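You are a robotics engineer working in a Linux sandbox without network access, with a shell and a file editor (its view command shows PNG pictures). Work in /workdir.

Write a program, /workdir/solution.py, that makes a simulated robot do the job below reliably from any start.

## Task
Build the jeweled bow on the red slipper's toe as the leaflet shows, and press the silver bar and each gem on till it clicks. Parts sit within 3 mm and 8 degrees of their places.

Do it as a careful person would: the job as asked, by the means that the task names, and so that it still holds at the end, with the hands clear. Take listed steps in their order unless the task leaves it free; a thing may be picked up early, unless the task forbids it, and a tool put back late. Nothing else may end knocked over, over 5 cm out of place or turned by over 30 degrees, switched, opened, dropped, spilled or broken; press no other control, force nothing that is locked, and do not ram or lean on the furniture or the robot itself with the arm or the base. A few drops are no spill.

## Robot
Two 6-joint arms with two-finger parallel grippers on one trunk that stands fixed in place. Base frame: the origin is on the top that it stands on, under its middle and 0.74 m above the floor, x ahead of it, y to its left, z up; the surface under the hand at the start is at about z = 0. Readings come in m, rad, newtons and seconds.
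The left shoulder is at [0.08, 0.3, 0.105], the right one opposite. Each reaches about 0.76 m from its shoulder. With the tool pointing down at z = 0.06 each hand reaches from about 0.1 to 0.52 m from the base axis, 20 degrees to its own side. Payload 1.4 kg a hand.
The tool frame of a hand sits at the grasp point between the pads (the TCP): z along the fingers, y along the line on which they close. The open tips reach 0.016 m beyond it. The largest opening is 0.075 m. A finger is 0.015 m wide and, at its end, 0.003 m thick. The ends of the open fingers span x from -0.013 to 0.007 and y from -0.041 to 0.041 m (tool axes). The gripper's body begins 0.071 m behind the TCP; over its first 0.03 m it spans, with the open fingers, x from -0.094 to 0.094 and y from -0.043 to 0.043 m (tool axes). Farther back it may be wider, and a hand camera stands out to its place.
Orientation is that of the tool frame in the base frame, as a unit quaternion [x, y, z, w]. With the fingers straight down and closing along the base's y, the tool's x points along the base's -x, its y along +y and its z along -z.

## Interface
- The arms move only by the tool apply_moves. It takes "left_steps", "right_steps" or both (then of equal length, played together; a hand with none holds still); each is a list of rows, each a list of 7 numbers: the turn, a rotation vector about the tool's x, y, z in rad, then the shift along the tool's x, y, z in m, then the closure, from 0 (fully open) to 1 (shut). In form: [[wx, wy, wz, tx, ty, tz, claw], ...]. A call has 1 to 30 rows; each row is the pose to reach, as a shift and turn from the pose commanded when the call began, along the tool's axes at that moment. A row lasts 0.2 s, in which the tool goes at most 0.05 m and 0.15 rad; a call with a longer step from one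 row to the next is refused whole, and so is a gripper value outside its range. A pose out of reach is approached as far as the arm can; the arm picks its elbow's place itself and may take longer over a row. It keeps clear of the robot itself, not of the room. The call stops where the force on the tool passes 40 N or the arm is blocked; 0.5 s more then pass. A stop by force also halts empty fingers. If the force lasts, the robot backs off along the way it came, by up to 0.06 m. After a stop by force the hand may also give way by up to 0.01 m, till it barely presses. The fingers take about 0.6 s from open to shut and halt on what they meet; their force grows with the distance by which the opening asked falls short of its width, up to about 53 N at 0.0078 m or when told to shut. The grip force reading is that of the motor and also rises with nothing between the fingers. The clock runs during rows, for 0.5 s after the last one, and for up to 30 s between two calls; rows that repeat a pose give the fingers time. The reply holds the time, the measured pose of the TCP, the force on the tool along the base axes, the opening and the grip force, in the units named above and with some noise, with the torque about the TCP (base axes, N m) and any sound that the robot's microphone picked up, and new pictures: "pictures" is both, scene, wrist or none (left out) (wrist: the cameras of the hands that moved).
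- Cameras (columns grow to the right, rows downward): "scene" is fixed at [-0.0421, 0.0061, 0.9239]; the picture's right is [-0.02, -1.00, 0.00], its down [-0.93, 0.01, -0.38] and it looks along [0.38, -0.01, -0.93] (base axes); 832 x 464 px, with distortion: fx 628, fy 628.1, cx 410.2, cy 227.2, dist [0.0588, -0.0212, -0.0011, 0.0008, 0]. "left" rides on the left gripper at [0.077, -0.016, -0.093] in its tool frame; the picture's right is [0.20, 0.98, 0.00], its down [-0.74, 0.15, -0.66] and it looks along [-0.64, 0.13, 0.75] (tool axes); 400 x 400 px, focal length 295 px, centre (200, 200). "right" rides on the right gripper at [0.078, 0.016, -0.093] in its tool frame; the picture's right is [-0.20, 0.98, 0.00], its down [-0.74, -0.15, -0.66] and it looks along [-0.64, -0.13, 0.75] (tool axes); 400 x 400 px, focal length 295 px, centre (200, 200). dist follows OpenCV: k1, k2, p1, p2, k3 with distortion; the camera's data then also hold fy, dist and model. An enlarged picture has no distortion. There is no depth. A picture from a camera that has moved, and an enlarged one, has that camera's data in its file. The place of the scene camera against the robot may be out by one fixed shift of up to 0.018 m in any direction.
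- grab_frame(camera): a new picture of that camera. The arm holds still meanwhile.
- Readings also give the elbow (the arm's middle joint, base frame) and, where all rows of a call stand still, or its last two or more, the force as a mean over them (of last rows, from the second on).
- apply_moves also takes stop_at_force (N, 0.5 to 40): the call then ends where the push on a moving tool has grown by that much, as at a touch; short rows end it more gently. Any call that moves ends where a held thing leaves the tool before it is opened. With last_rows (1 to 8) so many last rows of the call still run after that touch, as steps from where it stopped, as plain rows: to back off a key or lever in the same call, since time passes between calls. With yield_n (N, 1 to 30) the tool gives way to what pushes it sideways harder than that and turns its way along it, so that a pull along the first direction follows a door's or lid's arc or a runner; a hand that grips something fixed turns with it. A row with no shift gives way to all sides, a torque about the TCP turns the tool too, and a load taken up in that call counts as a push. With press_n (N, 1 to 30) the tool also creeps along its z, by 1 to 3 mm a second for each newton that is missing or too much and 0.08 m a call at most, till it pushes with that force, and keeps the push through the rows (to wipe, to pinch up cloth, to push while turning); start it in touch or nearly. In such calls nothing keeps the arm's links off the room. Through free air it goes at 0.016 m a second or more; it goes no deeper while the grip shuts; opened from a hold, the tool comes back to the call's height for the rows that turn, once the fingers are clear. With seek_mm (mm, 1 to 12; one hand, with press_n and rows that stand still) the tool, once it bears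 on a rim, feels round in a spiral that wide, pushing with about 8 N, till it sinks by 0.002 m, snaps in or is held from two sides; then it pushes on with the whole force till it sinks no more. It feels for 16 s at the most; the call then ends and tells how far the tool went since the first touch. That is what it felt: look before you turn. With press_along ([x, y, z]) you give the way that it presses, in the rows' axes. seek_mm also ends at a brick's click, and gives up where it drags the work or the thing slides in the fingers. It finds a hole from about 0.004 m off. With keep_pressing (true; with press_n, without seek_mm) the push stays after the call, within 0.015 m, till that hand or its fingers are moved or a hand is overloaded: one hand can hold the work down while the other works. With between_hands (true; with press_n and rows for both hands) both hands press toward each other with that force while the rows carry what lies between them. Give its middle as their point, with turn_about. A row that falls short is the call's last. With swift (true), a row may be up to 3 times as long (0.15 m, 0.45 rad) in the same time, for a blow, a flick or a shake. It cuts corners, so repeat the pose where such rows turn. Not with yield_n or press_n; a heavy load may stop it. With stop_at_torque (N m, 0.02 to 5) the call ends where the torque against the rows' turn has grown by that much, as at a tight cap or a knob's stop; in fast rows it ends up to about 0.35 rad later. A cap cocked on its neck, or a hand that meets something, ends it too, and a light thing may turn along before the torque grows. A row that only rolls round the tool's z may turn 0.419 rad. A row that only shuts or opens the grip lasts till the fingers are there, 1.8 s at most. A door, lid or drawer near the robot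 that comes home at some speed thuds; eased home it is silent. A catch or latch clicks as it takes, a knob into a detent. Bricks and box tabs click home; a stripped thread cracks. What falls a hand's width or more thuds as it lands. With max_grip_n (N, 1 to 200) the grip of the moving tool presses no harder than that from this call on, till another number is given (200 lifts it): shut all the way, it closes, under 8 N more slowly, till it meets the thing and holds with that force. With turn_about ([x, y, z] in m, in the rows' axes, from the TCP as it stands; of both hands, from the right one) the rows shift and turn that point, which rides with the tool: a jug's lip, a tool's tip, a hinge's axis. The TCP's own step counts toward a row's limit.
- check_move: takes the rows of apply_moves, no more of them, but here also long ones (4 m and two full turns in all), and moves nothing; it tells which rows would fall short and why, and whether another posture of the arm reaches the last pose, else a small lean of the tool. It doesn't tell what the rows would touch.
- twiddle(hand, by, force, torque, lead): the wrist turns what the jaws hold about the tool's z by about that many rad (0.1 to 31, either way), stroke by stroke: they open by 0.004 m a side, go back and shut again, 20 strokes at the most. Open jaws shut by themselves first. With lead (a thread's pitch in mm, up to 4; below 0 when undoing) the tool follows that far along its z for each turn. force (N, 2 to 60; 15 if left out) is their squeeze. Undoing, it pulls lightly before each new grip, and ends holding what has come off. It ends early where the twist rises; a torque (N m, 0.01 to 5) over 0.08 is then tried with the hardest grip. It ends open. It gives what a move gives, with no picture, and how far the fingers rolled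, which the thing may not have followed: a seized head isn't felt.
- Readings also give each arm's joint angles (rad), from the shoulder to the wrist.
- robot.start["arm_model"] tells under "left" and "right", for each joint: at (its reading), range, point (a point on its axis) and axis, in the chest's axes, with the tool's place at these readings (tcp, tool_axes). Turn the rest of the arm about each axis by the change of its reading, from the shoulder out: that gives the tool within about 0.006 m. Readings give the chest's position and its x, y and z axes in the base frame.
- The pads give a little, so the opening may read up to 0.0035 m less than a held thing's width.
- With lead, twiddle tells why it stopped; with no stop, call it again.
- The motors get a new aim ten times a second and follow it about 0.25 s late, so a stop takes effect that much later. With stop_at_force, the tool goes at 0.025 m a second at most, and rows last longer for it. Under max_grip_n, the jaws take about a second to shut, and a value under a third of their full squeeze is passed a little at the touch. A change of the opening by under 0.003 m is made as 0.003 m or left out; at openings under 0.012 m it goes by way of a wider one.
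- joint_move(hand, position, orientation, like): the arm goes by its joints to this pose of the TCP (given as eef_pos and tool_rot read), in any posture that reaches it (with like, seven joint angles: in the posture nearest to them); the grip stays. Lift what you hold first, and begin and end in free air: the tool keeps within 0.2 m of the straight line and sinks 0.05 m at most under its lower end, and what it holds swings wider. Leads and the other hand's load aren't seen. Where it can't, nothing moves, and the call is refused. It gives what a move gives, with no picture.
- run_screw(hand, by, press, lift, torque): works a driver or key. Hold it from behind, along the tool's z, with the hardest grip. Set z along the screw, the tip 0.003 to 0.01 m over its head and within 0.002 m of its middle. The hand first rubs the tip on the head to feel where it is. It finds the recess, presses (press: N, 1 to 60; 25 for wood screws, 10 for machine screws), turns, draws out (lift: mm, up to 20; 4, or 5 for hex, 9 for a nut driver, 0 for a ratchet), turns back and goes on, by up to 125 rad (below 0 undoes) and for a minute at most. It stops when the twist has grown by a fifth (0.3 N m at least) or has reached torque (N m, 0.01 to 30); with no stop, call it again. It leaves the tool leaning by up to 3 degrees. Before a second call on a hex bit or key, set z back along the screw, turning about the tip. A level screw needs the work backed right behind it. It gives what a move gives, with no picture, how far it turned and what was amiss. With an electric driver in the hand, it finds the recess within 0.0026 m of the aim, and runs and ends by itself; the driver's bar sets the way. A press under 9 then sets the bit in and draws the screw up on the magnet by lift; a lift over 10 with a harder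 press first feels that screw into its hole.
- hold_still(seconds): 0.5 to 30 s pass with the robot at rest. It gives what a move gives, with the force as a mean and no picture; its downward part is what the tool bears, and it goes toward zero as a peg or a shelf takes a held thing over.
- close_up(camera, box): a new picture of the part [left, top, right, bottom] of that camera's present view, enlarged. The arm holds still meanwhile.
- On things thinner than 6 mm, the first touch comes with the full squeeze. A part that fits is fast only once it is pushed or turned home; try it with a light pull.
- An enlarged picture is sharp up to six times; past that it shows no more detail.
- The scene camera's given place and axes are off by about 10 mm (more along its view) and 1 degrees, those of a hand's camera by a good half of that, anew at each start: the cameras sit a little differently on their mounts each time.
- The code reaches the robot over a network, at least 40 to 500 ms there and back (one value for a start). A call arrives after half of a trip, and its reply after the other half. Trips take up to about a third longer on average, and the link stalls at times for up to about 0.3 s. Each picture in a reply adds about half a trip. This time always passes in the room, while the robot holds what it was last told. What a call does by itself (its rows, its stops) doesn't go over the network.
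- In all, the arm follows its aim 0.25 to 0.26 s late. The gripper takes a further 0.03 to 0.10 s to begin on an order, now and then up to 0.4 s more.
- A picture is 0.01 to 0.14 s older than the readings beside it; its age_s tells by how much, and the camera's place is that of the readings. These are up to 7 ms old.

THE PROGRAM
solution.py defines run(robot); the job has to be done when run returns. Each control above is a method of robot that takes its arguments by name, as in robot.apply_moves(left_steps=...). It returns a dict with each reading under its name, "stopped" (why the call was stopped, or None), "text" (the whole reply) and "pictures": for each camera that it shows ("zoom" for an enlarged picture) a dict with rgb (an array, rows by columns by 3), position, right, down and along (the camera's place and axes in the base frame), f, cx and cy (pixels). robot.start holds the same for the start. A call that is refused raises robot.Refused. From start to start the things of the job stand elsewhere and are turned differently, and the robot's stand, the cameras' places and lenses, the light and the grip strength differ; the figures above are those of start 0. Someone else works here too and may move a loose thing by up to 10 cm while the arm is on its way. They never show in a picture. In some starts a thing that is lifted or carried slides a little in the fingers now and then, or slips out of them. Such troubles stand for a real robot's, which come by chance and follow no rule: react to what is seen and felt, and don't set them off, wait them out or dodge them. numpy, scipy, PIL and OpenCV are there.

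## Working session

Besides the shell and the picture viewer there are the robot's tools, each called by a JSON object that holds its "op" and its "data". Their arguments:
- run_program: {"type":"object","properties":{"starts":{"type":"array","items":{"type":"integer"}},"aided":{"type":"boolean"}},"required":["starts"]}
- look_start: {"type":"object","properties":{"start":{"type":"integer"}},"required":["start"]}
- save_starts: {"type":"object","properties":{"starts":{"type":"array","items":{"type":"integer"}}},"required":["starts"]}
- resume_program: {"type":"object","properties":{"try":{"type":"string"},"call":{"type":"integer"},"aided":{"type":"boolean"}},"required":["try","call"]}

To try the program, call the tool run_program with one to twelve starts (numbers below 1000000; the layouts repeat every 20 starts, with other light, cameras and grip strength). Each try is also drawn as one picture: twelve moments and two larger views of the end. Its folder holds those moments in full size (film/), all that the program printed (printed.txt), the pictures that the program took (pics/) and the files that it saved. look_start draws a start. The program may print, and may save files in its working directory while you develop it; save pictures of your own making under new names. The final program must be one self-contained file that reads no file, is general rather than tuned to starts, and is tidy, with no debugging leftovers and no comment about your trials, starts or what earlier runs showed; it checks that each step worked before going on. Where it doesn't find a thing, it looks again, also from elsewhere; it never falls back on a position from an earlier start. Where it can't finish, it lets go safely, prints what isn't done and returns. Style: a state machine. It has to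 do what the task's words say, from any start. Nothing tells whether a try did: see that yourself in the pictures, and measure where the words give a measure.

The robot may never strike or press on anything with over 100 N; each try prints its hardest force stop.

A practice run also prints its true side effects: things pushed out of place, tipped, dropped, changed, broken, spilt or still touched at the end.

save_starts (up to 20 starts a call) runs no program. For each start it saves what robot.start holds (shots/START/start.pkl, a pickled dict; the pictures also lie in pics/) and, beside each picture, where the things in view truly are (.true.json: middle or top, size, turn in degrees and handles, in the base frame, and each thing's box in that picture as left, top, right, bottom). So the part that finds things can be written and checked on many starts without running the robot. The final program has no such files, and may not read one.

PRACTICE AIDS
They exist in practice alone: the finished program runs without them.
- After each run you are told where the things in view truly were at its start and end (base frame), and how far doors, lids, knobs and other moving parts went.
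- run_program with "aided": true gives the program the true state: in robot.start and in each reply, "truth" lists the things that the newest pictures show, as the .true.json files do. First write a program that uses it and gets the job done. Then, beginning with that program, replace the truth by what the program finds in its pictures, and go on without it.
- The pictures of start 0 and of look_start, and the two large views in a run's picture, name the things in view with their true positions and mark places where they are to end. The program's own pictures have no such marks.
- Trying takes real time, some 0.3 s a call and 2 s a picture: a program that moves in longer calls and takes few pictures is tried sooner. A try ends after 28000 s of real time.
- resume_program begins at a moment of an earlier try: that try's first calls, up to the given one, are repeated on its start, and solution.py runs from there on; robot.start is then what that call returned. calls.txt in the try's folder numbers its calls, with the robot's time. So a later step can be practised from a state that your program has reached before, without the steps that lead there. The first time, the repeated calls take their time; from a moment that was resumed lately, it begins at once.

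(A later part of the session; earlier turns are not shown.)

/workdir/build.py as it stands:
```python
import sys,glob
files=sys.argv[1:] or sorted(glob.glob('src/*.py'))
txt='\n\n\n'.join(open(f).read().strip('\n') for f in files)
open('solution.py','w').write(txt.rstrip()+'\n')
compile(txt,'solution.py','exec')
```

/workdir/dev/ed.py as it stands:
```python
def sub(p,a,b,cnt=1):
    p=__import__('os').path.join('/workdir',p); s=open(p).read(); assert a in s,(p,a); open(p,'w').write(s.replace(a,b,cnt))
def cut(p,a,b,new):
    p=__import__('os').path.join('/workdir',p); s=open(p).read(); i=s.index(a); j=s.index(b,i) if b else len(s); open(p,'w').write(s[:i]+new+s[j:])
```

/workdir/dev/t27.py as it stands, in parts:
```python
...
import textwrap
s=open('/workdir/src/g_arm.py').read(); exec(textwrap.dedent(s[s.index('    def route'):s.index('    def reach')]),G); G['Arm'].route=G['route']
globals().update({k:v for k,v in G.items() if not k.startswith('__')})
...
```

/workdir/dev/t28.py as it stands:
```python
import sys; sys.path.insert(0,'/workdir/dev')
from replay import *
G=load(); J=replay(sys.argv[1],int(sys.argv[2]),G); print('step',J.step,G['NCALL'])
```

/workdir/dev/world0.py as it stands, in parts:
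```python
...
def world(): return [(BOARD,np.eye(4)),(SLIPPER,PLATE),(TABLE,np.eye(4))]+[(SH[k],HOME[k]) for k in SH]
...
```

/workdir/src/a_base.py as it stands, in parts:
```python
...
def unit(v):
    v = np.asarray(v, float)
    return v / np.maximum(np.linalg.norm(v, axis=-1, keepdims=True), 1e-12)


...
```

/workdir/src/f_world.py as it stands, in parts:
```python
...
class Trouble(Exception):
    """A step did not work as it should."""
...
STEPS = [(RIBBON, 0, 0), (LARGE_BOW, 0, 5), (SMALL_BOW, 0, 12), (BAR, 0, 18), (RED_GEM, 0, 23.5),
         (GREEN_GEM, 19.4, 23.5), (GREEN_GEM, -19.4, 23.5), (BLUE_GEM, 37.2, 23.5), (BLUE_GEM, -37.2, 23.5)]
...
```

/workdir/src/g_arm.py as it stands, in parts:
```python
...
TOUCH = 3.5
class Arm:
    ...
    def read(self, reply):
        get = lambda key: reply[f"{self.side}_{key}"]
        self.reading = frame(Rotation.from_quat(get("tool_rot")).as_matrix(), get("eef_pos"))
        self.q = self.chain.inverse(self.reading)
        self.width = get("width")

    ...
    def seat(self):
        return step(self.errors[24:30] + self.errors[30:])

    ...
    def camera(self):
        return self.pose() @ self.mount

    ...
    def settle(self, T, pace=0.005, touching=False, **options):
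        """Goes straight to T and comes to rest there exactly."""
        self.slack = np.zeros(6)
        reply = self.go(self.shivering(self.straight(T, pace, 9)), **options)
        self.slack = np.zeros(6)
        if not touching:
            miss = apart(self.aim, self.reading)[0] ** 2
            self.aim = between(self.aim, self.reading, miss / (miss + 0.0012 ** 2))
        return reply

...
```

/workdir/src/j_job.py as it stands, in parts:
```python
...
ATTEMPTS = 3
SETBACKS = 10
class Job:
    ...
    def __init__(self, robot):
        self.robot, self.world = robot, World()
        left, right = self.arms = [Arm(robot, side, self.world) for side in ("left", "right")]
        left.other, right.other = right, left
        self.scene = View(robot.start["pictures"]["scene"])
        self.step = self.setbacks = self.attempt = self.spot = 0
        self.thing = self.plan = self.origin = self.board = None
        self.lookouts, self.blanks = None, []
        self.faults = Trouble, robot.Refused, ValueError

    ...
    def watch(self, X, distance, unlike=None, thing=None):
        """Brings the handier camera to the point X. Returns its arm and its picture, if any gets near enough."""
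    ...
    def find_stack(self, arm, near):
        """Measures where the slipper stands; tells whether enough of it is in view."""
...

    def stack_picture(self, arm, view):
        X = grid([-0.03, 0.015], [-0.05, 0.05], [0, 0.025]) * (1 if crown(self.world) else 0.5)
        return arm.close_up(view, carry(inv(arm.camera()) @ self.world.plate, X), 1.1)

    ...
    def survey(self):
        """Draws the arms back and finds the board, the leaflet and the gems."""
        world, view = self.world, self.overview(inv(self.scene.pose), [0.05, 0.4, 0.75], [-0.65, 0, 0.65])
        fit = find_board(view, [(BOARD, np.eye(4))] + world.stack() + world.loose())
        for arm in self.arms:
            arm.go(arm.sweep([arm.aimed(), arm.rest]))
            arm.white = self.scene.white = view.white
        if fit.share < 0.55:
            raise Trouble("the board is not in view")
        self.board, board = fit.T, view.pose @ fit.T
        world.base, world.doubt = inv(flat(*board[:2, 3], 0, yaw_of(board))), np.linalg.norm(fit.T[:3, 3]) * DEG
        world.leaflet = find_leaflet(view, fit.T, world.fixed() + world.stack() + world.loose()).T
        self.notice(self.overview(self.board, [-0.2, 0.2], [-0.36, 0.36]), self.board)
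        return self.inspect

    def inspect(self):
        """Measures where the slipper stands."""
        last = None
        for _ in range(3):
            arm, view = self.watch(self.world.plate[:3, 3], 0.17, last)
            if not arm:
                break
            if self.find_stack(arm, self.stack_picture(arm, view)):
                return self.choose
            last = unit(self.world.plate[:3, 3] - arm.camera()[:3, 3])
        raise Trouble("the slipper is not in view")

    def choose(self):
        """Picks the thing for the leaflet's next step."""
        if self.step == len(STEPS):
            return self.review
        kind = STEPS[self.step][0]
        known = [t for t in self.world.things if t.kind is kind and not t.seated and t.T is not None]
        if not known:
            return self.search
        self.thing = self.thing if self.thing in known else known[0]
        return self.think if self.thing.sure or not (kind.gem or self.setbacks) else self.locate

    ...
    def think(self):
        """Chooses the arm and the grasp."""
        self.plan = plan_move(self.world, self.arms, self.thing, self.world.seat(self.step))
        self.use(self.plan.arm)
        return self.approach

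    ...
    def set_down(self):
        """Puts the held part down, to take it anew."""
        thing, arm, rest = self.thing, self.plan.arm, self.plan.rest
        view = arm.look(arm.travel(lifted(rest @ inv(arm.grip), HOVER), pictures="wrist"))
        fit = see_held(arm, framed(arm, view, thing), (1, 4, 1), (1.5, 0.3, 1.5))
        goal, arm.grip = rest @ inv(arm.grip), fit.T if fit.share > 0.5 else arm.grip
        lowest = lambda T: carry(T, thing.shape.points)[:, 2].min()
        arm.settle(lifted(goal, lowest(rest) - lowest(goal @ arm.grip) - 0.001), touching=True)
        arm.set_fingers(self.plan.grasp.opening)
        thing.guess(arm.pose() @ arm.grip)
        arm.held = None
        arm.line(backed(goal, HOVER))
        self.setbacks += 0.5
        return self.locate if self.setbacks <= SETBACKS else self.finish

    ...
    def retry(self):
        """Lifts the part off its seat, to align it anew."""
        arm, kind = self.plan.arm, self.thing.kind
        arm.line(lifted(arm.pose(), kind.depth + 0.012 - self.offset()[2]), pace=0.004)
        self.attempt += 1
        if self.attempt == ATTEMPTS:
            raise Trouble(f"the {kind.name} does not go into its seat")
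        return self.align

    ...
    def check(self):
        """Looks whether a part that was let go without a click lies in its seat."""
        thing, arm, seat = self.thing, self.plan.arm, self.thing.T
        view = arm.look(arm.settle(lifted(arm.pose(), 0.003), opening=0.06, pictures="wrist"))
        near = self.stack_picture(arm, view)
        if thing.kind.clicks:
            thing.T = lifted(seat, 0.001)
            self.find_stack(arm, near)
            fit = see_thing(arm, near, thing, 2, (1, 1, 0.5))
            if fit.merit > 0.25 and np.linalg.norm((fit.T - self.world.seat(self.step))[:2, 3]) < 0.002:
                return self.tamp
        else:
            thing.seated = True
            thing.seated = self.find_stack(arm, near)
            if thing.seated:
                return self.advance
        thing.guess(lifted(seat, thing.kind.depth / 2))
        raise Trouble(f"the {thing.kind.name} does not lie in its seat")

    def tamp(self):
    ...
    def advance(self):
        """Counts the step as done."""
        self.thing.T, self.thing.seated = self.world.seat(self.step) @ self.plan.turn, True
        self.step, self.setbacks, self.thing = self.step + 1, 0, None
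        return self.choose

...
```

```bash
cd /workdir && cat > /tmp/e1.py <<'E'
exec(open('/workdir/dev/ed.py').read())
J='/workdir/src/j_job.py'; G='/workdir/src/g_arm.py'
sub(J,'''    def stack_picture(self, arm, view):''','''    def view_stack(self):
        """Measures where the slipper stands, from one side after another; tells whether it was in view."""
        last = None
        for _ in range(3):
            arm, view = self.watch(self.world.plate[:3, 3], 0.17, last)
            if not arm:
                break
            if self.find_stack(arm, self.stack_picture(arm, view)):
                return True
            last = unit(self.world.plate[:3, 3] - arm.camera()[:3, 3])
        return False

    def stack_picture(self, arm, view):''')
sub(J,'''        """Measures where the slipper stands."""
        last = None
        for _ in range(3):
            arm, view = self.watch(self.world.plate[:3, 3], 0.17, last)
            if not arm:
                break
            if self.find_stack(arm, self.stack_picture(arm, view)):
                return self.choose
            last = unit(self.world.plate[:3, 3] - arm.camera()[:3, 3])
        raise Trouble("the slipper is not in view")
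''','''        """Measures where the slipper stands."""
        self.inspected = True
        if not self.view_stack():
            self.setbacks += 2
            raise Trouble("the slipper does not stand as it should")
        return self.choose
''')
sub(J,'''        if self.step == len(STEPS):
            return self.review
''','''        if self.step == len(STEPS):
            return self.review
        if not self.inspected:
            return self.inspect
''')
sub(J,'''        self.lookouts, self.blanks = None, []
        self.faults''','''        self.lookouts, self.blanks, self.inspected = None, [], False
        self.faults''')
sub(J,'''[-0.36, 0.36]), self.board)
        return self.inspect''','''[-0.36, 0.36]), self.board)
        return self.choose''')
sub(J,'''        """Chooses the arm and the grasp."""
''','''        """Chooses the arm and the grasp. A part that is on the pins stays there: a pull would lift the slipper."""
        kind, off = self.thing.kind, (self.thing.T - self.world.seat(self.step))[:3, 3]
        if not kind.clicks and np.linalg.norm(off[:2]) < 0.007 and abs(off[2]) < kind.depth - 0.003:
            return self.advance
''')
sub(J,'''        return self.locate if self.setbacks <= SETBACKS else self.finish''','''        return self.choose if self.setbacks <= SETBACKS else self.finish''')
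sub(J,'''        if self.attempt == ATTEMPTS:
''','''        if self.attempt == ATTEMPTS:
            self.inspected = False
''')
sub(J,'''            thing.seated = True
            thing.seated = self.find_stack(arm, near)
            if thing.seated:
                return self.advance
''','''            try:
                thing.seated = True
                if self.find_stack(arm, near) or self.view_stack():
                    return self.advance
            finally:
                thing.seated = False
''')
sub(J,'''        self.thing.T, self.thing.seated = self.world.seat(self.step) @ self.plan.turn, True
''','''        seat = self.world.seat(self.step)
        turn = self.plan.turn if self.thing.kind.clicks else np.eye(4)
        self.thing.T, self.thing.seated = seat @ turn, True
''')
sub(G,'''        if not touching:
            miss =''','''        if not touching and reply[f"{self.side}_wrist_force"][2] < TOUCH + 1:
            miss =''')
E
python3 /tmp/e1.py; cat src/i_plan.py
```

```text
# ---------------------------------------------------------------- choosing grasps and places

DOWN = np.diag([-1.0, 1.0, -1.0])


def pointing(yaw, lean=0.0, swing=0.0):
    """The tool turned from straight down; a lean above 0 lowers the side without the camera."""
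    return rot(UP * yaw) @ DOWN @ rot([0, lean, 0]) @ rot([swing, 0, 0])


class Grasp:
    """The tool's pose in a thing's frame, the thing's width there, the gap to each open finger,
    how much is against this grasp, and whether the thing can be seated with it."""

    def __init__(self, R, tip, width, gap, cost, seats):
        self.T = frame(R, np.array(tip) * MM - R[:, 2] * TIP)
        self.width, self.opening, self.cost, self.seats = width * MM, (width + 2 * gap) * MM, cost, seats


def from_above(x, yaws, width, low, leans, cost=0.0, y=0.0, seats=True):
    """Grasps by two opposite sides, with the fingertips `low` above the underside."""
    return [Grasp(pointing(yaw * DEG, lean * DEG), (x, y, low + 4.5 * np.sin(abs(lean) * DEG)), width, gap,
                  cost + min((lean / 12) ** 2, 20 if seats else 3) + (gap < 5), seats)
            for yaw, lean, gap in grid(yaws, leans, [5, 3])]


def gem_grasps(kind):
    yaws = np.arange(0, 360, 90) if kind is RED_GEM else np.arange(15, 360, 30)
    width = 2 * kind.shape.high[0] / MM * (1 if kind is RED_GEM else 0.966)
    found = from_above(0, yaws, width, 4.8, [0, -10, 10, -20, 20, -30, 30])
    for yaw, lean, aside in grid(yaws, [0, -15, 15], [-2.5, 2.5]):
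        x, y, _ = rot(UP * yaw * DEG) @ [aside, 0, 0]
        found += from_above(x, [yaw], width, 4.8, [lean], 1.5, y)[:1]
    for yaw, lean, deep, height in grid(yaws, np.arange(40, 321, 10), [3.5, 2.2], [5, 7.5]):
        R = pointing(yaw * DEG, lean * DEG)
        found.append(Grasp(R, UP * height + R[:, 2] * deep, width, 4, 0.5 * (deep < 3) + (height > 5), False))
    for yaw, turn in grid(np.arange(0, 360, 15), [90, -90]):
        R = rot(UP * yaw * DEG) @ rot([turn * DEG, 0, 0])
        found.append(Grasp(R, UP * 6.25 + R[:, 2] * 3.5, 12.5, 3, 2, False))
    return found


def rescue_grasps(kind, width):
    """Grasps for a flat part that lies awkwardly: aslant by its edges, or by its two faces."""
    shape, leans, thickness = kind.shape, [0, -15, 15, -30, 30, -45, 45, -60], kind.shape.high[2] / MM
    places = {RIBBON: [(4, 0, 0, width), (-28, 19.3, -28, 20), (-28, -19.3, 28, 20)],
              BAR: [(0, y, 90, width) for y in (0, -28, 28)]}.get(kind, [(0, 0, 90, width)])
    found = [grasp for x, y, yaw, across in places
             for grasp in from_above(x, [yaw, yaw + 180], across, 0, leans, 5 + abs(y) / 15, y, False)]
    for yaw in np.arange(0, 360, 20) * DEG:
        way, tips = rot(UP * yaw)[:, 0], grid(np.arange(-48, 49, 8), np.arange(-56, 57, 8), [4.8])
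        inside = lambda back, aside: shape.distance((tips - back * way + aside * np.cross(UP, way)) * MM) < MM / 100
        for x, y, _ in tips[inside(0, 0) & inside(6, 3) & inside(6, -3) & ~inside(13, 0)]:
            found += [Grasp(np.c_[np.cross(side, way), side, way], (x, y, thickness / 2), thickness, 6,
                            6 + np.hypot(x, y) / 15, False) for side in (UP, -UP)]
    X = edge_points(shape, 0.004)
    return [grasp for grasp in found if all(part.distance(carry(inv(grasp.T @ P), X)).min() > 0
                                            for part, P in hand_parts(grasp.width + 0.002))]


@lru_cache(None)
def grasps(kind):
    if kind.gem:
        return gem_grasps(kind)
    if kind is RIBBON:
        return from_above(5, [0], 34, 0.8, [0, -10, 10, -20]) + rescue_grasps(kind, 34)
    width, low = {LARGE_BOW: (26, 0.8), SMALL_BOW: (24, 0.8), BAR: (20, 1.7)}[kind]
    return (from_above(0, [90, -90], width, low, [0, -10, 10, -20, 20])
            + from_above(0, [90, -90], width, 2.3, [0, -10, 10, -30, 30], cost=4) + rescue_grasps(kind, width))


def hand_gaps(arm, poses, openings, without):
    """How near the hand alone comes to anything at each pose."""
    finger = np.broadcast_to(FINGER_POINTS, (len(poses),) + FINGER_POINTS.shape).copy()
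    finger[..., 1] += np.reshape(openings, (-1, 1)) / 2
    body = np.vstack([PALM_POINTS, carry(arm.mount, [0, 0, -0.012])])
    X = np.concatenate([finger, finger * [1, -1, 1], np.broadcast_to(body, (len(poses),) + body.shape)], 1)
    radius = np.r_[FINGER_MARGIN, FINGER_MARGIN, [0.008] * len(PALM_POINTS), 0.025]
    return arm.world.clearance(X @ poses[:, :3, :3].transpose(0, 2, 1) + poses[:, None, :3, 3], radius, without)


def backed(poses, distance):
    """Poses drawn back by the steepest way that runs along the fingers' pads."""
    across = poses[..., :3, 1]
    return shifted(poses, distance * unit(UP - across[..., 2:] * across))


def shunning(arm, T, opening, thing, gap):
    """The pose T for taking a thing, moved a little along the pads if other things are nearer than `gap`."""
    shifts = np.outer(np.linspace(-0.002, 0.002, 9), np.cross(T[:3, 1], UP))
    poses = shifted(np.array([T] * len(shifts)), shifts)
    gaps = hand_gaps(arm, backed(poses, 0.004), [opening] * len(poses), [thing])
    return poses[np.argmax(np.minimum(gaps, gap) - 0.4 * np.linalg.norm(shifts, axis=1))]


def strain(arm, poses, rise):
    """What it costs the arm to be at these poses and above them; inf if it cannot. A stretched arm is unsteady."""
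    q = arm.joints(poses)
    room = np.minimum(arm.room(q), arm.room(arm.joints(backed(poses, rise))))
    return np.where(room > 0.035, 12 * np.maximum(0.16 - room, 0) + (np.maximum(0.8 - q[:, 2], 0) / 0.1) ** 2, np.inf)


def reachable(arm, T, opening, rise, without):
    """Whether the whole arm is free, or at most grazes something, at T and on the way up from there."""
    path = [arm.joints(backed(T, h)) for h in (0, rise / 2, rise)]
    return min(arm.room(q) for q in path) > 0.02 and arm.clearance(path, opening, without).min() > -0.002


def picks(arm, thing):
    """The grasps by which the arm can take the thing where it lies, with their costs."""
    options = [g for g in grasps(thing.kind) if (thing.T @ g.T)[2, 2] < -np.cos(47 * DEG)]
    if not options:
        return []
    poses = thing.T @ np.array([g.T for g in options])
    cost = strain(arm, poses, HOVER) + [g.cost for g in options] + 4 * poses[:, 2, 1] ** 2
    for side, T in thing.tried:
        alike = (np.linalg.norm(poses[:, :3, 3] - T[:3, 3], axis=1) < 0.01) & (side == arm.side)
        cost += 3 * alike * (np.sum(poses[:, :3, :3] * T[:3, :3], (1, 2)) > 2.9)
    keep = np.flatnonzero(np.isfinite(cost))
    if not len(keep):
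        return []
    poses, openings = poses[keep], [options[k].opening for k in keep]
    low, high = (hand_gaps(arm, backed(poses, h), openings, [thing]) for h in (0, 0.004))
    cost = cost[keep] + np.maximum(0.004 - high, 0) / 0.001 + (low < 0.0004) * (12 - low / 0.0001)
    return [(c, options[k]) for c, k, gap in zip(cost, keep, np.minimum(low, high)) if gap > -0.002]


def seatings(arm, kind, grasp, seat, thing):
    """The cost of seating a thing so grasped, and the turn in which it is best seated."""
    turns = kind.symmetries
    if turns.shape[0] > 4:
        turns = np.concatenate([turns, turns @ flat(0, 0, 0, np.pi / len(turns))])
    poses = seat @ turns @ grasp.T
    cost = strain(arm, poses, kind.depth + 0.015) + (6 if kind.turns > 4 else 2) * kind.gem * poses[:, 1, 1] ** 2
    for k in np.flatnonzero(np.isfinite(cost)):
        q = arm.bearing(arm.joints(poses[k]), inv(grasp.T)[:3, 3], -max(kind.pushes, default=0) * UP)
        gaps = hand_gaps(arm, lifted(poses[[k, k]], [0, 0.002]), [grasp.width, grasp.width + 0.006], [thing])
        cost[k] += 20 * max(-arm.room(q), 0) + (np.inf if gaps.min() < 0 else max(0.0038 - gaps[1], 0) / 0.0005)
    for k in np.argsort(cost)[:6]:
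        if np.isfinite(cost[k]) and reachable(arm, poses[k], grasp.width + 0.008, kind.depth + 0.015, [thing]):
            return cost[k], turns[k]
    return np.inf, None


class Plan:
    """Which arm takes a thing how, and the turn in which it is seated or else the pose in which it
    is set down for another grasp."""

    def __init__(self, cost, arm, grasp, turn=None, rest=None):
        self.cost, self.arm, self.grasp, self.turn, self.rest = cost, arm, grasp, turn, rest


def free_spots(world, arm, thing):
    """Level places on the pad, board or table with room around them, away from the robot's body."""
    size = max(np.linalg.norm(thing.shape.points - thing.shape.middle, axis=1).max() + 0.003, 0.017)
    spots = grid(np.arange(-0.19, 0.11, 0.02), np.arange(-0.375, 0.3, 0.02), [0])
    spots[:, 2] = world.floor(spots)
    around, under = (np.array([world.floor(spots + [*c * r, 0]) for c in COMPASS[::2]]) - spots[:, 2]
                     for r in (size, min(size, 0.03)))
    level = (around.max(0) < 0.001) & (np.abs(under).max(0) < 0.001)
    others = world.stack() + world.loose([thing]) + [(HOLDERS, np.eye(4))]
    feet = world.base[:3, 3], arm.foot(), arm.other.foot()
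    room = np.min([shape.distance(carry(inv(T), spots + UP * 0.008)) for shape, T in others]
                  + [np.hypot(*(spots - X).T[:2]) - 0.085 for X in feet], 0)
    good = level & (room > (size + 0.025 if thing.kind.gem else max(size, 0.06)))
    return spots[good], room[good]


def work_left(kind, tilt):
    """What it is likely to cost to go on with a thing that is let go at this tilt."""
    if not kind.gem:
        return np.where(tilt < 55 * DEG, 3 * (tilt > 3 * DEG) + tilt / (8 * DEG), np.inf)
    return np.interp(tilt / DEG, [0, 5, 20, 32, 40, 68, 80, 95, 115, 150, 180],
                     [0, 0, 2, 8, 40, 40, 21, 20, 26, 38, 40])


def set_downs(arm, thing, options, spot, inward):
    """Plans to set the thing down on this spot, the more upright the better. A gem that stays on its
    side is to turn its face `inward`."""
    swings = [0] if thing.kind.gem else [0, -45, 45]
    turns = np.array([frame(pointing(*a)) for a in grid(np.arange(0, 360, 15), np.arange(-40, 36, 5), swings) * DEG])
    for price, grasp in options[:None if thing.kind.gem else 40]:
        poses = turns @ inv(grasp.T)
        total = price + work_left(thing.kind, np.arccos(np.clip(poses[:, 2, 2], -1, 1)))
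        total += 1.5 * (np.hypot(*poses[:, :2, 2].T) - poses[:, :3, 2] @ inward) * (poses[:, 2, 2] < 0.55)
        lowest = (poses[:, 2, :3] @ (thing.shape.points - thing.shape.middle).T).min(1)
        poses[:, :3, 3] = spot + np.outer(0.001 - lowest, UP) - poses[:, :3, :3] @ thing.shape.middle
        total += strain(arm, poses @ grasp.T, HOVER) + 3 * (1 + turns[:, 2, 2]) - 100 * lowest
        yield from (Plan(total[i], arm, grasp, rest=poses[i]) for i in np.argsort(total)[:24] if np.isfinite(total[i]))


def first_free(plans, thing):
    """The cheapest of these plans to set a thing down in which the arm meets nothing, or None."""
    plans = sorted(plans, key=lambda plan: plan.cost)
    for first in range(0, len(plans), 200):
        some = plans[first:first + 200]
        poses = np.array([plan.rest @ plan.grasp.T for plan in some])
        for plan, T, gap in zip(some, poses, hand_gaps(some[0].arm, poses, [p.grasp.opening for p in some], [thing])):
            arm, grasp = plan.arm, plan.grasp
            if (gap > 0.0005 and reachable(arm, T, grasp.opening, HOVER, [thing])
                    and (arm.held or reachable(arm, thing.T @ grasp.T, grasp.opening, HOVER, [thing]))):
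                return plan


def plan_shift(world, thing, options, finishers):
    """A plan to set the thing down where, and as upright as, it is easier to take for seating, or None.
    Gold is hard to make out on the table's wood, and a spot that has failed more than once is given up."""
    spots, room = free_spots(world, finishers[0], thing)
    reach = {arm: np.linalg.norm((spots - arm.foot())[:, :2], axis=1) for arm in [*options, *finishers]}
    unhandy = np.min([((reach[arm] - 0.29) / 0.07) ** 2 for arm in finishers], 0)
    unhandy += 2 * (spots[:, 2] < 0.014) + 40 * np.maximum(0.09 - room, 0)
    unhandy += 6 * (spots[:, 2] < 0.005) * (thing.kind.paint == "gold")
    unhandy += 3 * np.maximum(sum(np.hypot(*(spots - T[:3, 3]).T[:2]) < 0.025 for _, T in thing.tried) - 2, 0)
    for ranks in (slice(0, 7, 3), slice(10, 130, 20)):
        plans = []
        for arm in options:
            far = reach[arm]
            cost = unhandy + (np.maximum(far - 0.38, 0) / 0.03) ** 2 + (np.maximum(0.22 - far, 0) / 0.02) ** 2
            for k in np.argsort(cost)[ranks]:
                inward = unit((min(finishers, key=lambda a: reach[a][k]).foot() - spots[k]) * [1, 1, 0])
                plans += set_downs(arm, thing, [(price + cost[k], g) for price, g in options[arm]], spots[k], inward)
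        plan = first_free(plans, thing)
        if plan:
            return plan


def plan_move(world, arms, thing, seat):
    """Plans to take the thing and seat it, or else to shift it."""
    kind, best = thing.kind, None
    options = {arm: sorted(((cost + (not arm.ready), grasp) for cost, grasp in picks(arm, thing)),
                           key=lambda item: item[0]) for arm in arms}
    for arm in arms:
        for cost, grasp in options[arm]:
            if grasp.seats and thing.level and cost < (best.cost if best else 9):
                more, turn = seatings(arm, kind, grasp, seat, thing)
                if (cost + more < (best.cost if best else 9)
                        and reachable(arm, thing.T @ grasp.T, grasp.opening, HOVER, [thing])):
                    best = Plan(cost + more, arm, grasp, turn)
    if best:
        return best
    plain = [g for g in grasps(kind) if g.seats and g.cost < 5][::2][:14]
    finishers = [arm for arm in arms if any(np.isfinite(seatings(arm, kind, g, seat, thing)[0]) for g in plain)]
    if not finishers:
        raise Trouble(f"no hand reaches the seat of the {kind.name}")
    best = plan_shift(world, thing, options, finishers)
    if not best:
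        raise Trouble(f"no hand can take the {kind.name} where it lies")
    return best


def vantage(arm, X, distance, unlike=None, thing=None):
    """A pose from which the hand's camera sees the point X ahead of its fingers: steeply, or aslant
    if a thing lies there in the open; from another side than the direction `unlike`. Returns it with its
    cost, or None."""
    angles = grid(np.arange(0, 360, 20), np.arange(-50, 31, 10), [-20, 0, 20]) * DEG
    R = np.array([pointing(*a) for a in angles])
    ray = arm.mount[:3, :3] @ unit([0, -0.33, 1])
    poses = np.array([frame(r, X - r @ (arm.mount[:3, 3] + ray * distance)) for r in R])
    sight, q = R @ ray, arm.joints(poses)
    slant = np.arccos(np.clip(-sight[:, 2], -1, 1))
    best_slant, leeway = (0, 0.5) if not thing else (0, 0.1) if arm.world.in_slipper(thing) else (0.62, 0.15)
    cost = (strain(arm, poses, 0) + ((slant - best_slant) / leeway) ** 2 + (angles[:, 2] != 0)
            + 0.5 * np.nan_to_num(np.abs(q - arm.q).sum(1)))
    if thing and not thing.kind.gem:
        cost += 25 * np.maximum(0.55 - np.abs(sight @ thing.T[:3, 2]), 0)
    if unlike is not None:
        cost += 25 * np.maximum(0.85 - np.arccos(np.clip(sight @ unlike, -1, 1)), 0)
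    halo, best = X + np.c_[COMPASS[::4] * 0.008, np.full(9, -0.003)], (np.inf, None)
    for k in np.argsort(cost)[:150]:
        if cost[k] >= best[0]:
            break
        if thing:
            T = inv(poses[k] @ arm.mount)
            C = np.vstack([carry(T, halo), carry(T, X) + np.c_[COMPASS[::4], np.zeros(9)] * 0.013])
            depth, paint = cast([(shape, T @ P) for shape, P in arm.world.scene([thing])], unit(C))
            cost[k] += 1.5 * np.sum(depth[:9] < np.linalg.norm(C[:9], axis=1))
            cost[k] += 2 * np.isin(paint[9:], [PAINT[thing.kind.paint], PAINT["other"]]).sum()
        if cost[k] < best[0] and arm.clearance([q[k]], max(arm.width, 0.05))[0] > 0.014:
            best = cost[k], poses[k]
    return best if np.isfinite(best[0]) else None


def tamping(arm, thing, seat):
    """A pose in which the shut fingertips rest on the middle of a thing in its seat, and the point of
    the tool that touches it."""
    top = carry(seat, [0, 0, thing.shape.high[2] if thing.kind.gem else 0.0055])
    angles = grid(np.arange(0, 360, 15), [0, -8, 8, -16, 16]) * DEG
    tips = np.c_[-np.sign(angles[:, 1]) * 0.0045, 0 * angles[:, 1], 0 * angles[:, 1] + TIP]
    poses = np.array([frame(pointing(*a), top - pointing(*a) @ tip) for a, tip in zip(angles, tips)])
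    cost = strain(arm, poses, 0.02) + 30 * np.abs(angles[:, 1])
    cost += np.nan_to_num(np.abs(arm.joints(poses) - arm.q).sum(1))
    cost += np.maximum(0.004 - hand_gaps(arm, lifted(poses, 0.002), np.zeros(len(poses)), [thing]), 0) / 0.0005
    for k in np.argsort(cost)[:12]:
        if np.isfinite(cost[k]) and reachable(arm, lifted(poses[k], 0.002), 0, 0.02, [thing]):
            return poses[k], tips[k]
    raise Trouble(f"the fingertips do not reach the {thing.kind.name}")
```

```bash
cd /workdir && python3 build.py src/*.py dev/hook.py && python3 -c "import ast;ast.parse(open('solution.py').read())" && timeout 500 python3 dev/t28.py runs/043_start2003 63 2>&1 | tail -5; tail -12 /tmp/rp/trace.txt | cut -c1-160
```

```text
step 2 [64]
   settle #57 l to [-62.59  -0.85 102.69] off [-0.15  0.16 -0.28 -0.12  0.29 -0.23] F [0.4 0.2 0. ] w 22.8 
   feel #58 [-0.84  2.23 -5.33  0.53  0.77  0.03] F [2.3 0.  0.8]
LOWER step 2 #58 t 143
   settle #59 l to [-63.23   0.59  89.69] off [ 0.77 -0.16  3.2   0.04 -0.65  0.11] F [ 1.5 -1.1  3.2] w 22.8 
RELEASE step 2 #59 t 146
   line #61 l to [-62.34   0.12 124.85] off [-1.63 -0.5  -3.31 -0.21  0.34 -0.03] F [-2.1 -1.7 -2. ] w 31.8 
CHECK step 2 #61 t 149
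   settle #62 l to [-63.97  -0.38 124.54] off [-2.23 -0.05 -2.38 -0.26  0.57  0.24] F [-0.3 -2.4 -1.1] w 59.8 
   look o022 left 0.98 93 moved [ 0.02  0.36  0.19  0.01 -0.   -0.09] 
   stack o023 0.52 99 plate [-62.58   0.25   1.  ]
   stack o024 0.47 98 plate [-62.51  -0.19   1.14]
   stack o025 0.50 106 plate [-62.53  -0.19   1.24]
```

{"op": "run_program", "data": {"starts": [2003,2001,2006,2007,2009,2014,2017,2018,2019,2020,2023,2028]}}

```text
start 2003: the program ran to its end; ended at 528 s after 219 calls; force stops 0; side effects: none; picture: runs/044_start2003/film.png
truly, at the start (base frame, m): ribbon tail piece middle [0.195, 0.435, 0.023], turned -90.0 degrees; large bow middle [0.325, 0.5, 0.024], turned -90.0 degrees; small bow middle [0.335, 0.12, 0.023], turned -90.0 degrees; setting bar middle [0.21, 0.53, 0.024], turned 0.0 degrees; round gem middle [0.212, 0.069, 0.021], turned 155.0 degrees; round gem middle [0.093, 0.127, 0.006], turned 58.0 degrees; round gem middle [0.3, 0.017, 0.006], turned -155.0 degrees; round gem middle [0.369, 0.381, 0.018], turned -95.0 degrees; bow leaflet middle [0.501, 0.324, 0.133], turned -89.0 degrees; flat glitter slipper middle [0.26, 0.31, 0.048], turned -90.0 degrees; bow work board middle [0.26, 0.31, 0.014], turned -90.0 degrees
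truly, at the end (base frame, m): ribbon tail piece middle [0.18, 0.31, 0.064], turned -91.0 degrees; large bow middle [0.2, 0.31, 0.07], turned -91.0 degrees; small bow middle [0.2, 0.31, 0.077], turned 90.0 degrees; setting bar middle [0.199, 0.309, 0.085], turned 89.0 degrees; square gem middle [0.199, 0.309, 0.092], turned -90.0 degrees; round gem middle [0.199, 0.29, 0.092], turned 14.0 degrees; round gem middle [0.2, 0.329, 0.092], turned -47.0 degrees; round gem middle [0.199, 0.272, 0.092], turned -166.0 degrees; round gem middle [0.2, 0.346, 0.092], turned -135.0 degrees; flat glitter slipper middle [0.261, 0.309, 0.048], turned -90.0 degrees; bow work board middle [0.26, 0.31, 0.014], turned -90.0 degrees; bow leaflet middle [0.501, 0.324, 0.133], turned -89.0 degrees

start 2001: the program ran to its end; ended at 713 s after 267 calls; force stops 0; side effects: none; picture: runs/044_start2001/film.png
truly, at the start (base frame, m): ribbon tail piece middle [0.295, 0.285, 0.023], turned -90.0 degrees; large bow middle [0.425, 0.35, 0.024], turned -90.0 degrees; small bow middle [0.435, -0.03, 0.023], turned -90.0 degrees; setting bar middle [0.31, 0.38, 0.024], turned 0.0 degrees; square gem middle [0.464, 0.072, 0.018], turned -28.0 degrees; round gem middle [0.374, -0.11, 0.018], turned 36.0 degrees; round gem middle [0.256, -0.074, 0.021], turned 160.0 degrees; round gem middle [0.232, -0.037, 0.006], turned -79.0 degrees; round gem middle [0.376, 0.034, 0.018], turned 90.0 degrees; flat glitter slipper middle [0.36, 0.16, 0.048], turned -90.0 degrees; bow work board middle [0.36, 0.16, 0.014], turned -90.0 degrees; bow leaflet middle [0.611, 0.13, 0.133], turned -92.0 degrees
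truly, at the end (base frame, m): ribbon tail piece middle [0.279, 0.156, 0.064], turned -87.0 degrees; large bow middle [0.299, 0.157, 0.07], turned 93.0 degrees; small bow middle [0.299, 0.157, 0.077], turned -88.0 degrees; setting bar middle [0.299, 0.157, 0.085], turned -89.0 degrees; square gem middle [0.299, 0.157, 0.092], turned -89.0 degrees; round gem middle [0.298, 0.176, 0.092], turned -14.0 degrees; round gem middle [0.299, 0.137, 0.092], turned 46.0 degrees; round gem middle [0.299, 0.12, 0.092], turned 135.0 degrees; round gem middle [0.298, 0.194, 0.092], turned -75.0 degrees; flat glitter slipper middle [0.361, 0.158, 0.048], turned -89.0 degrees; bow work board middle [0.36, 0.16, 0.014], turned -90.0 degrees; bow leaflet middle [0.611, 0.13, 0.133], turned -92.0 degrees

start 2006: the program ran to its end; ended at 581 s after 222 calls; force stops 0; side effects: none; picture: runs/044_start2006/film.png
truly, at the start (base frame, m): ribbon tail piece middle [0.245, 0.185, 0.023], turned -90.0 degrees; large bow middle [0.375, 0.25, 0.024], turned -90.0 degrees; small bow middle [0.385, -0.13, 0.023], turned -90.0 degrees; setting bar middle [0.26, 0.28, 0.024], turned 0.0 degrees; square gem middle [0.368, -0.052, 0.018], turned 178.0 degrees; round gem middle [0.192, -0.126, 0.018], turned -116.0 degrees; round gem middle [0.343, -0.196, 0.018], turned -43.0 degrees; round gem middle [0.182, -0.06, 0.006], turned 98.0 degrees; round gem middle [0.401, 0.167, 0.018], turned 60.0 degrees; bow leaflet middle [0.555, 0.119, 0.133], turned -91.0 degrees; flat glitter slipper middle [0.31, 0.06, 0.048], turned -90.0 degrees; bow work board middle [0.31, 0.06, 0.014], turned -90.0 degrees
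truly, at the end (base frame, m): ribbon tail piece middle [0.226, 0.056, 0.064], turned -87.0 degrees; large bow middle [0.246, 0.057, 0.07], turned 93.0 degrees; small bow middle [0.246, 0.057, 0.077], turned -87.0 degrees; setting bar middle [0.246, 0.057, 0.085], turned -91.0 degrees; square gem middle [0.246, 0.057, 0.092], turned 179.0 degrees; round gem middle [0.246, 0.037, 0.092], turned -46.0 degrees; round gem middle [0.246, 0.076, 0.092], turned 14.0 degrees; round gem middle [0.246, 0.02, 0.092], turned -44.0 degrees; round gem middle [0.247, 0.094, 0.092], turned 15.0 degrees; flat glitter slipper middle [0.308, 0.059, 0.048], turned -88.0 degrees; bow work board middle [0.31, 0.06, 0.014], turned -90.0 degrees; bow leaflet middle [0.555, 0.119, 0.133], turned -91.0 degrees

start 2007: the program ran to its end; ended at 689 s after 286 calls; force stops 0; side effects: none; picture: runs/044_start2007/film.png
truly, at the start (base frame, m): ribbon tail piece middle [0.295, 0.335, 0.023], turned -90.0 degrees; large bow middle [0.425, 0.4, 0.024], turned -90.0 degrees; small bow middle [0.435, 0.02, 0.023], turned -90.0 degrees; setting bar middle [0.31, 0.43, 0.024], turned 0.0 degrees; round gem middle [0.268, 0.019, 0.021], turned 157.0 degrees; round gem middle [0.32, -0.018, 0.021], turned -66.0 degrees; round gem middle [0.395, -0.115, 0.006], turned -45.0 degrees; round gem middle [0.476, -0.003, 0.018], turned -168.0 degrees; flat glitter slipper middle [0.36, 0.21, 0.048], turned -90.0 degrees; bow work board middle [0.36, 0.21, 0.014], turned -90.0 degrees; bow leaflet middle [0.62, 0.23, 0.133], turned -88.0 degrees
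truly, at the end (base frame, m): ribbon tail piece middle [0.281, 0.209, 0.064], turned -90.0 degrees; large bow middle [0.301, 0.209, 0.07], turned -90.0 degrees; small bow middle [0.301, 0.209, 0.077], turned -90.0 degrees; setting bar middle [0.301, 0.209, 0.085], turned -90.0 degrees; square gem middle [0.301, 0.209, 0.092], turned -1.0 degrees; round gem middle [0.301, 0.189, 0.092], turned 105.0 degrees; round gem middle [0.301, 0.228, 0.092], turned 135.0 degrees; round gem middle [0.301, 0.246, 0.092], turned 75.0 degrees; round gem middle [0.301, 0.172, 0.092], turned -165.0 degrees; flat glitter slipper middle [0.363, 0.208, 0.048], turned -90.0 degrees; bow work board middle [0.36, 0.21, 0.014], turned -90.0 degrees; bow leaflet middle [0.62, 0.23, 0.133], turned -88.0 degrees

start 2009: the program ran to its end; ended at 513 s after 201 calls; force stops 0; side effects: none; picture: runs/044_start2009/film.png
truly, at the start (base frame, m): ribbon tail piece middle [0.295, 0.385, 0.023], turned -90.0 degrees; large bow middle [0.425, 0.45, 0.024], turned -90.0 degrees; small bow middle [0.435, 0.07, 0.023], turned -90.0 degrees; setting bar middle [0.31, 0.48, 0.024], turned 0.0 degrees; square gem middle [0.341, 0.157, 0.021], turned -26.0 degrees; round gem middle [0.292, -0.012, 0.018], turned 65.0 degrees; round gem middle [0.285, 0.173, 0.018], turned 119.0 degrees; round gem middle [0.259, 0.111, 0.021], turned -95.0 degrees; round gem middle [0.369, 0.347, 0.018], turned 110.0 degrees; flat glitter slipper middle [0.36, 0.26, 0.048], turned -90.0 degrees; bow work board middle [0.36, 0.26, 0.014], turned -90.0 degrees; bow leaflet middle [0.619, 0.347, 0.133], turned -90.0 degrees
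truly, at the end (base frame, m): ribbon tail piece middle [0.277, 0.261, 0.064], turned -92.0 degrees; large bow middle [0.297, 0.26, 0.07], turned -91.0 degrees; small bow middle [0.297, 0.26, 0.077], turned -91.0 degrees; setting bar middle [0.297, 0.26, 0.085], turned -90.0 degrees; square gem middle [0.297, 0.26, 0.092], turned -91.0 degrees; round gem middle [0.297, 0.241, 0.092], turned 105.0 degrees; round gem middle [0.297, 0.28, 0.092], turned -75.0 degrees; round gem middle [0.297, 0.223, 0.092], turned -15.0 degrees; round gem middle [0.297, 0.297, 0.092], turned 45.0 degrees; flat glitter slipper middle [0.359, 0.26, 0.048], turned -90.0 degrees; bow work board middle [0.36, 0.26, 0.014], turned -90.0 degrees; bow leaflet middle [0.619, 0.347, 0.133], turned -90.0 degrees

start 2014: the program ran to its end; ended at 502 s after 221 calls; force stops 0; side effects: none; picture: runs/044_start2014/film.png
truly, at the start (base frame, m): ribbon tail piece middle [0.295, 0.385, 0.023], turned -90.0 degrees; large bow middle [0.425, 0.45, 0.024], turned -90.0 degrees; small bow middle [0.435, 0.07, 0.023], turned -90.0 degrees; setting bar middle [0.31, 0.48, 0.024], turned 0.0 degrees; square gem middle [0.381, 0.101, 0.018], turned -11.0 degrees; round gem middle [0.292, 0.179, 0.018], turned -29.0 degrees; round gem middle [0.28, 0.017, 0.021], turned 87.0 degrees; round gem middle [0.45, -0.001, 0.018], turned -1.0 degrees; round gem middle [0.413, 0.358, 0.018], turned 12.0 degrees; flat glitter slipper middle [0.36, 0.26, 0.048], turned -90.0 degrees; bow work board middle [0.36, 0.26, 0.014], turned -90.0 degrees; bow leaflet middle [0.601, 0.294, 0.133], turned -91.0 degrees
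truly, at the end (base frame, m): ribbon tail piece middle [0.277, 0.257, 0.064], turned -88.0 degrees; large bow middle [0.297, 0.257, 0.07], turned -88.0 degrees; small bow middle [0.297, 0.257, 0.077], turned -88.0 degrees; setting bar middle [0.297, 0.257, 0.085], turned -90.0 degrees; square gem middle [0.297, 0.257, 0.092], turned -89.0 degrees; round gem middle [0.297, 0.277, 0.092], turned 164.0 degrees; round gem middle [0.297, 0.238, 0.092], turned 104.0 degrees; round gem middle [0.297, 0.22, 0.092], turned -165.0 degrees; round gem middle [0.296, 0.294, 0.092], turned 165.0 degrees; flat glitter slipper middle [0.359, 0.259, 0.048], turned -89.0 degrees; bow work board middle [0.36, 0.26, 0.014], turned -90.0 degrees; bow leaflet middle [0.601, 0.294, 0.133], turned -91.0 degrees

start 2017: the program ran to its end; ended at 553 s after 224 calls; force stops 0; side effects: none; picture: runs/044_start2017/film.png
truly, at the start (base frame, m): ribbon tail piece middle [0.295, 0.435, 0.023], turned -90.0 degrees; large bow middle [0.425, 0.5, 0.024], turned -90.0 degrees; small bow middle [0.435, 0.12, 0.023], turned -90.0 degrees; setting bar middle [0.31, 0.53, 0.024], turned 0.0 degrees; square gem middle [0.331, 0.228, 0.018], turned 46.0 degrees; round gem middle [0.426, -0.025, 0.006], turned 43.0 degrees; round gem middle [0.257, 0.172, 0.021], turned -114.0 degrees; round gem middle [0.373, 0.008, 0.006], turned 135.0 degrees; round gem middle [0.365, 0.384, 0.018], turned -128.0 degrees; flat glitter slipper middle [0.36, 0.31, 0.048], turned -90.0 degrees; bow work board middle [0.36, 0.31, 0.014], turned -90.0 degrees
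truly, at the end (base frame, m): ribbon tail piece middle [0.281, 0.31, 0.064], turned -90.0 degrees; large bow middle [0.301, 0.31, 0.07], turned -90.0 degrees; small bow middle [0.301, 0.31, 0.077], turned -90.0 degrees; setting bar middle [0.301, 0.31, 0.085], turned -90.0 degrees; square gem middle [0.301, 0.31, 0.092], turned -1.0 degrees; round gem middle [0.301, 0.291, 0.092], turned 104.0 degrees; round gem middle [0.301, 0.33, 0.092], turned -45.0 degrees; round gem middle [0.301, 0.273, 0.092], turned 43.0 degrees; round gem middle [0.301, 0.347, 0.092], turned 15.0 degrees; flat glitter slipper middle [0.363, 0.31, 0.048], turned -90.0 degrees; bow work board middle [0.36, 0.31, 0.014], turned -90.0 degrees

start 2018: the program ran to its end; ended at 460 s after 205 calls; force stops 0; side effects: none; picture: runs/044_start2018/film.png
truly, at the start (base frame, m): ribbon tail piece middle [0.245, 0.285, 0.023], turned -90.0 degrees; large bow middle [0.375, 0.35, 0.024], turned -90.0 degrees; small bow middle [0.385, -0.03, 0.023], turned -90.0 degrees; setting bar middle [0.26, 0.38, 0.024], turned 0.0 degrees; square gem middle [0.361, 0.073, 0.018], turned -108.0 degrees; round gem middle [0.193, -0.02, 0.018], turned 57.0 degrees; round gem middle [0.235, -0.058, 0.021], turned 127.0 degrees; round gem middle [0.261, -0.103, 0.018], turned 77.0 degrees; round gem middle [0.427, 0.001, 0.018], turned 28.0 degrees; flat glitter slipper middle [0.31, 0.16, 0.048], turned -90.0 degrees; bow work board middle [0.31, 0.16, 0.014], turned -90.0 degrees; bow leaflet middle [0.571, 0.08, 0.133], turned -88.0 degrees
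truly, at the end (base frame, m): ribbon tail piece middle [0.227, 0.16, 0.064], turned -90.0 degrees; large bow middle [0.247, 0.161, 0.07], turned 89.0 degrees; small bow middle [0.247, 0.161, 0.077], turned -91.0 degrees; setting bar middle [0.247, 0.16, 0.085], turned -91.0 degrees; square gem middle [0.247, 0.16, 0.092], turned 178.0 degrees; round gem middle [0.247, 0.18, 0.092], turned -76.0 degrees; round gem middle [0.246, 0.141, 0.092], turned 164.0 degrees; round gem middle [0.246, 0.123, 0.092], turned -46.0 degrees; round gem middle [0.247, 0.197, 0.092], turned 75.0 degrees; flat glitter slipper middle [0.309, 0.159, 0.048], turned -91.0 degrees; bow work board middle [0.31, 0.16, 0.014], turned -90.0 degrees; bow leaflet middle [0.571, 0.08, 0.133], turned -88.0 degrees

start 2019: the program ran to its end; ended at 632 s after 242 calls; force stops 0; side effects: none; picture: runs/044_start2019/film.png
truly, at the start (base frame, m): ribbon tail piece middle [0.295, 0.335, 0.023], turned -90.0 degrees; large bow middle [0.425, 0.4, 0.024], turned -90.0 degrees; small bow middle [0.435, 0.02, 0.023], turned -90.0 degrees; setting bar middle [0.31, 0.43, 0.024], turned 0.0 degrees; square gem middle [0.398, 0.097, 0.018], turned -144.0 degrees; round gem middle [0.428, -0.091, 0.006], turned -49.0 degrees; round gem middle [0.386, -0.039, 0.018], turned 149.0 degrees; round gem middle [0.346, -0.02, 0.021], turned -70.0 degrees; round gem middle [0.413, 0.315, 0.018], turned -64.0 degrees; flat glitter slipper middle [0.36, 0.21, 0.048], turned -90.0 degrees; bow work board middle [0.36, 0.21, 0.014], turned -90.0 degrees; bow leaflet middle [0.606, 0.26, 0.133], turned -87.0 degrees
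truly, at the end (base frame, m): ribbon tail piece middle [0.278, 0.209, 0.064], turned -90.0 degrees; large bow middle [0.299, 0.209, 0.07], turned -89.0 degrees; small bow middle [0.299, 0.209, 0.077], turned -89.0 degrees; setting bar middle [0.298, 0.208, 0.085], turned -90.0 degrees; square gem middle [0.298, 0.208, 0.092], turned -91.0 degrees; round gem middle [0.298, 0.189, 0.092], turned -75.0 degrees; round gem middle [0.298, 0.228, 0.092], turned 15.0 degrees; round gem middle [0.298, 0.171, 0.092], turned -45.0 degrees; round gem middle [0.298, 0.245, 0.092], turned 106.0 degrees; flat glitter slipper middle [0.36, 0.208, 0.048], turned -90.0 degrees; bow work board middle [0.36, 0.21, 0.014], turned -90.0 degrees; bow leaflet middle [0.606, 0.26, 0.133], turned -87.0 degrees

start 2020: the program ran to its end; ended at 576 s after 215 calls; force stops 0; side effects: none; picture: runs/044_start2020/film.png
truly, at the start (base frame, m): ribbon tail piece middle [0.295, 0.135, 0.023], turned -90.0 degrees; large bow middle [0.425, 0.2, 0.024], turned -90.0 degrees; small bow middle [0.435, -0.18, 0.023], turned -90.0 degrees; setting bar middle [0.31, 0.23, 0.024], turned 0.0 degrees; square gem middle [0.361, -0.061, 0.018], turned 27.0 degrees; round gem middle [0.225, -0.272, 0.006], turned -150.0 degrees; round gem middle [0.267, -0.159, 0.021], turned 159.0 degrees; round gem middle [0.477, -0.252, 0.018], turned -75.0 degrees; round gem middle [0.471, 0.075, 0.018], turned 159.0 degrees; bow leaflet middle [0.614, 0.104, 0.133], turned -86.0 degrees; flat glitter slipper middle [0.36, 0.01, 0.048], turned -90.0 degrees; bow work board middle [0.36, 0.01, 0.014], turned -90.0 degrees
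truly, at the end (base frame, m): ribbon tail piece middle [0.277, 0.009, 0.064], turned -89.0 degrees; large bow middle [0.297, 0.01, 0.07], turned 90.0 degrees; small bow middle [0.297, 0.01, 0.077], turned -90.0 degrees; setting bar middle [0.297, 0.01, 0.085], turned -92.0 degrees; square gem middle [0.297, 0.01, 0.092], turned -2.0 degrees; round gem middle [0.297, -0.01, 0.092], turned -106.0 degrees; round gem middle [0.298, 0.029, 0.092], turned -166.0 degrees; round gem middle [0.298, 0.047, 0.092], turned -47.0 degrees; round gem middle [0.296, -0.027, 0.092], turned 73.0 degrees; flat glitter slipper middle [0.359, 0.009, 0.048], turned -91.0 degrees; bow work board middle [0.36, 0.01, 0.014], turned -90.0 degrees; bow leaflet middle [0.614, 0.104, 0.133], turned -86.0 degrees

start 2023: the program ran to its end; ended at 556 s after 207 calls; force stops 0; side effects: none; picture: runs/044_start2023/film.png
truly, at the start (base frame, m): ribbon tail piece middle [0.195, 0.435, 0.023], turned -90.0 degrees; large bow middle [0.325, 0.5, 0.024], turned -90.0 degrees; small bow middle [0.335, 0.12, 0.023], turned -90.0 degrees; setting bar middle [0.21, 0.53, 0.024], turned 0.0 degrees; square gem middle [0.242, 0.189, 0.021], turned 122.0 degrees; round gem middle [0.3, 0.017, 0.006], turned -155.0 degrees; round gem middle [0.369, 0.381, 0.018], turned -95.0 degrees; bow leaflet middle [0.501, 0.324, 0.133], turned -89.0 degrees; flat glitter slipper middle [0.26, 0.31, 0.048], turned -90.0 degrees; bow work board middle [0.26, 0.31, 0.014], turned -90.0 degrees
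truly, at the end (base frame, m): ribbon tail piece middle [0.181, 0.309, 0.064], turned -90.0 degrees; large bow middle [0.201, 0.309, 0.07], turned -90.0 degrees; small bow middle [0.201, 0.309, 0.077], turned 90.0 degrees; setting bar middle [0.201, 0.31, 0.085], turned 90.0 degrees; square gem middle [0.201, 0.31, 0.092], turned -90.0 degrees; round gem middle [0.201, 0.329, 0.092], turned 15.0 degrees; round gem middle [0.202, 0.29, 0.092], turned 135.0 degrees; round gem middle [0.202, 0.273, 0.092], turned -165.0 degrees; round gem middle [0.201, 0.347, 0.092], turned -135.0 degrees; flat glitter slipper middle [0.263, 0.309, 0.048], turned -90.0 degrees; bow work board middle [0.26, 0.31, 0.014], turned -90.0 degrees; bow leaflet middle [0.501, 0.324, 0.133], turned -89.0 degrees

start 2028: the program ran to its end; ended at 558 s after 242 calls; force stops 0; side effects: none; picture: runs/044_start2028/film.png
truly, at the start (base frame, m): ribbon tail piece middle [0.195, 0.435, 0.023], turned -90.0 degrees; large bow middle [0.325, 0.5, 0.024], turned -90.0 degrees; small bow middle [0.335, 0.12, 0.023], turned -90.0 degrees; setting bar middle [0.21, 0.53, 0.024], turned 0.0 degrees; square gem middle [0.407, 0.121, 0.006], turned 12.0 degrees; round gem middle [0.272, 0.04, 0.018], turned 137.0 degrees; round gem middle [0.163, 0.085, 0.021], turned 157.0 degrees; round gem middle [0.18, 0.235, 0.018], turned -137.0 degrees; bow leaflet middle [0.517, 0.297, 0.133], turned -91.0 degrees; flat glitter slipper middle [0.26, 0.31, 0.048], turned -90.0 degrees; bow work board middle [0.26, 0.31, 0.014], turned -90.0 degrees
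truly, at the end (base frame, m): ribbon tail piece middle [0.177, 0.311, 0.064], turned -92.0 degrees; large bow middle [0.197, 0.31, 0.07], turned -92.0 degrees; small bow middle [0.197, 0.31, 0.077], turned 88.0 degrees; setting bar middle [0.197, 0.31, 0.085], turned 91.0 degrees; square gem middle [0.197, 0.31, 0.092], turned -89.0 degrees; round gem middle [0.197, 0.33, 0.092], turned 16.0 degrees; round gem middle [0.198, 0.291, 0.092], turned 45.0 degrees; round gem middle [0.196, 0.347, 0.092], turned 46.0 degrees; round gem middle [0.198, 0.273, 0.092], turned 76.0 degrees; flat glitter slipper middle [0.259, 0.309, 0.048], turned -91.0 degrees; bow work board middle [0.26, 0.31, 0.014], turned -90.0 degrees; bow leaflet middle [0.517, 0.297, 0.133], turned -91.0 degrees
```

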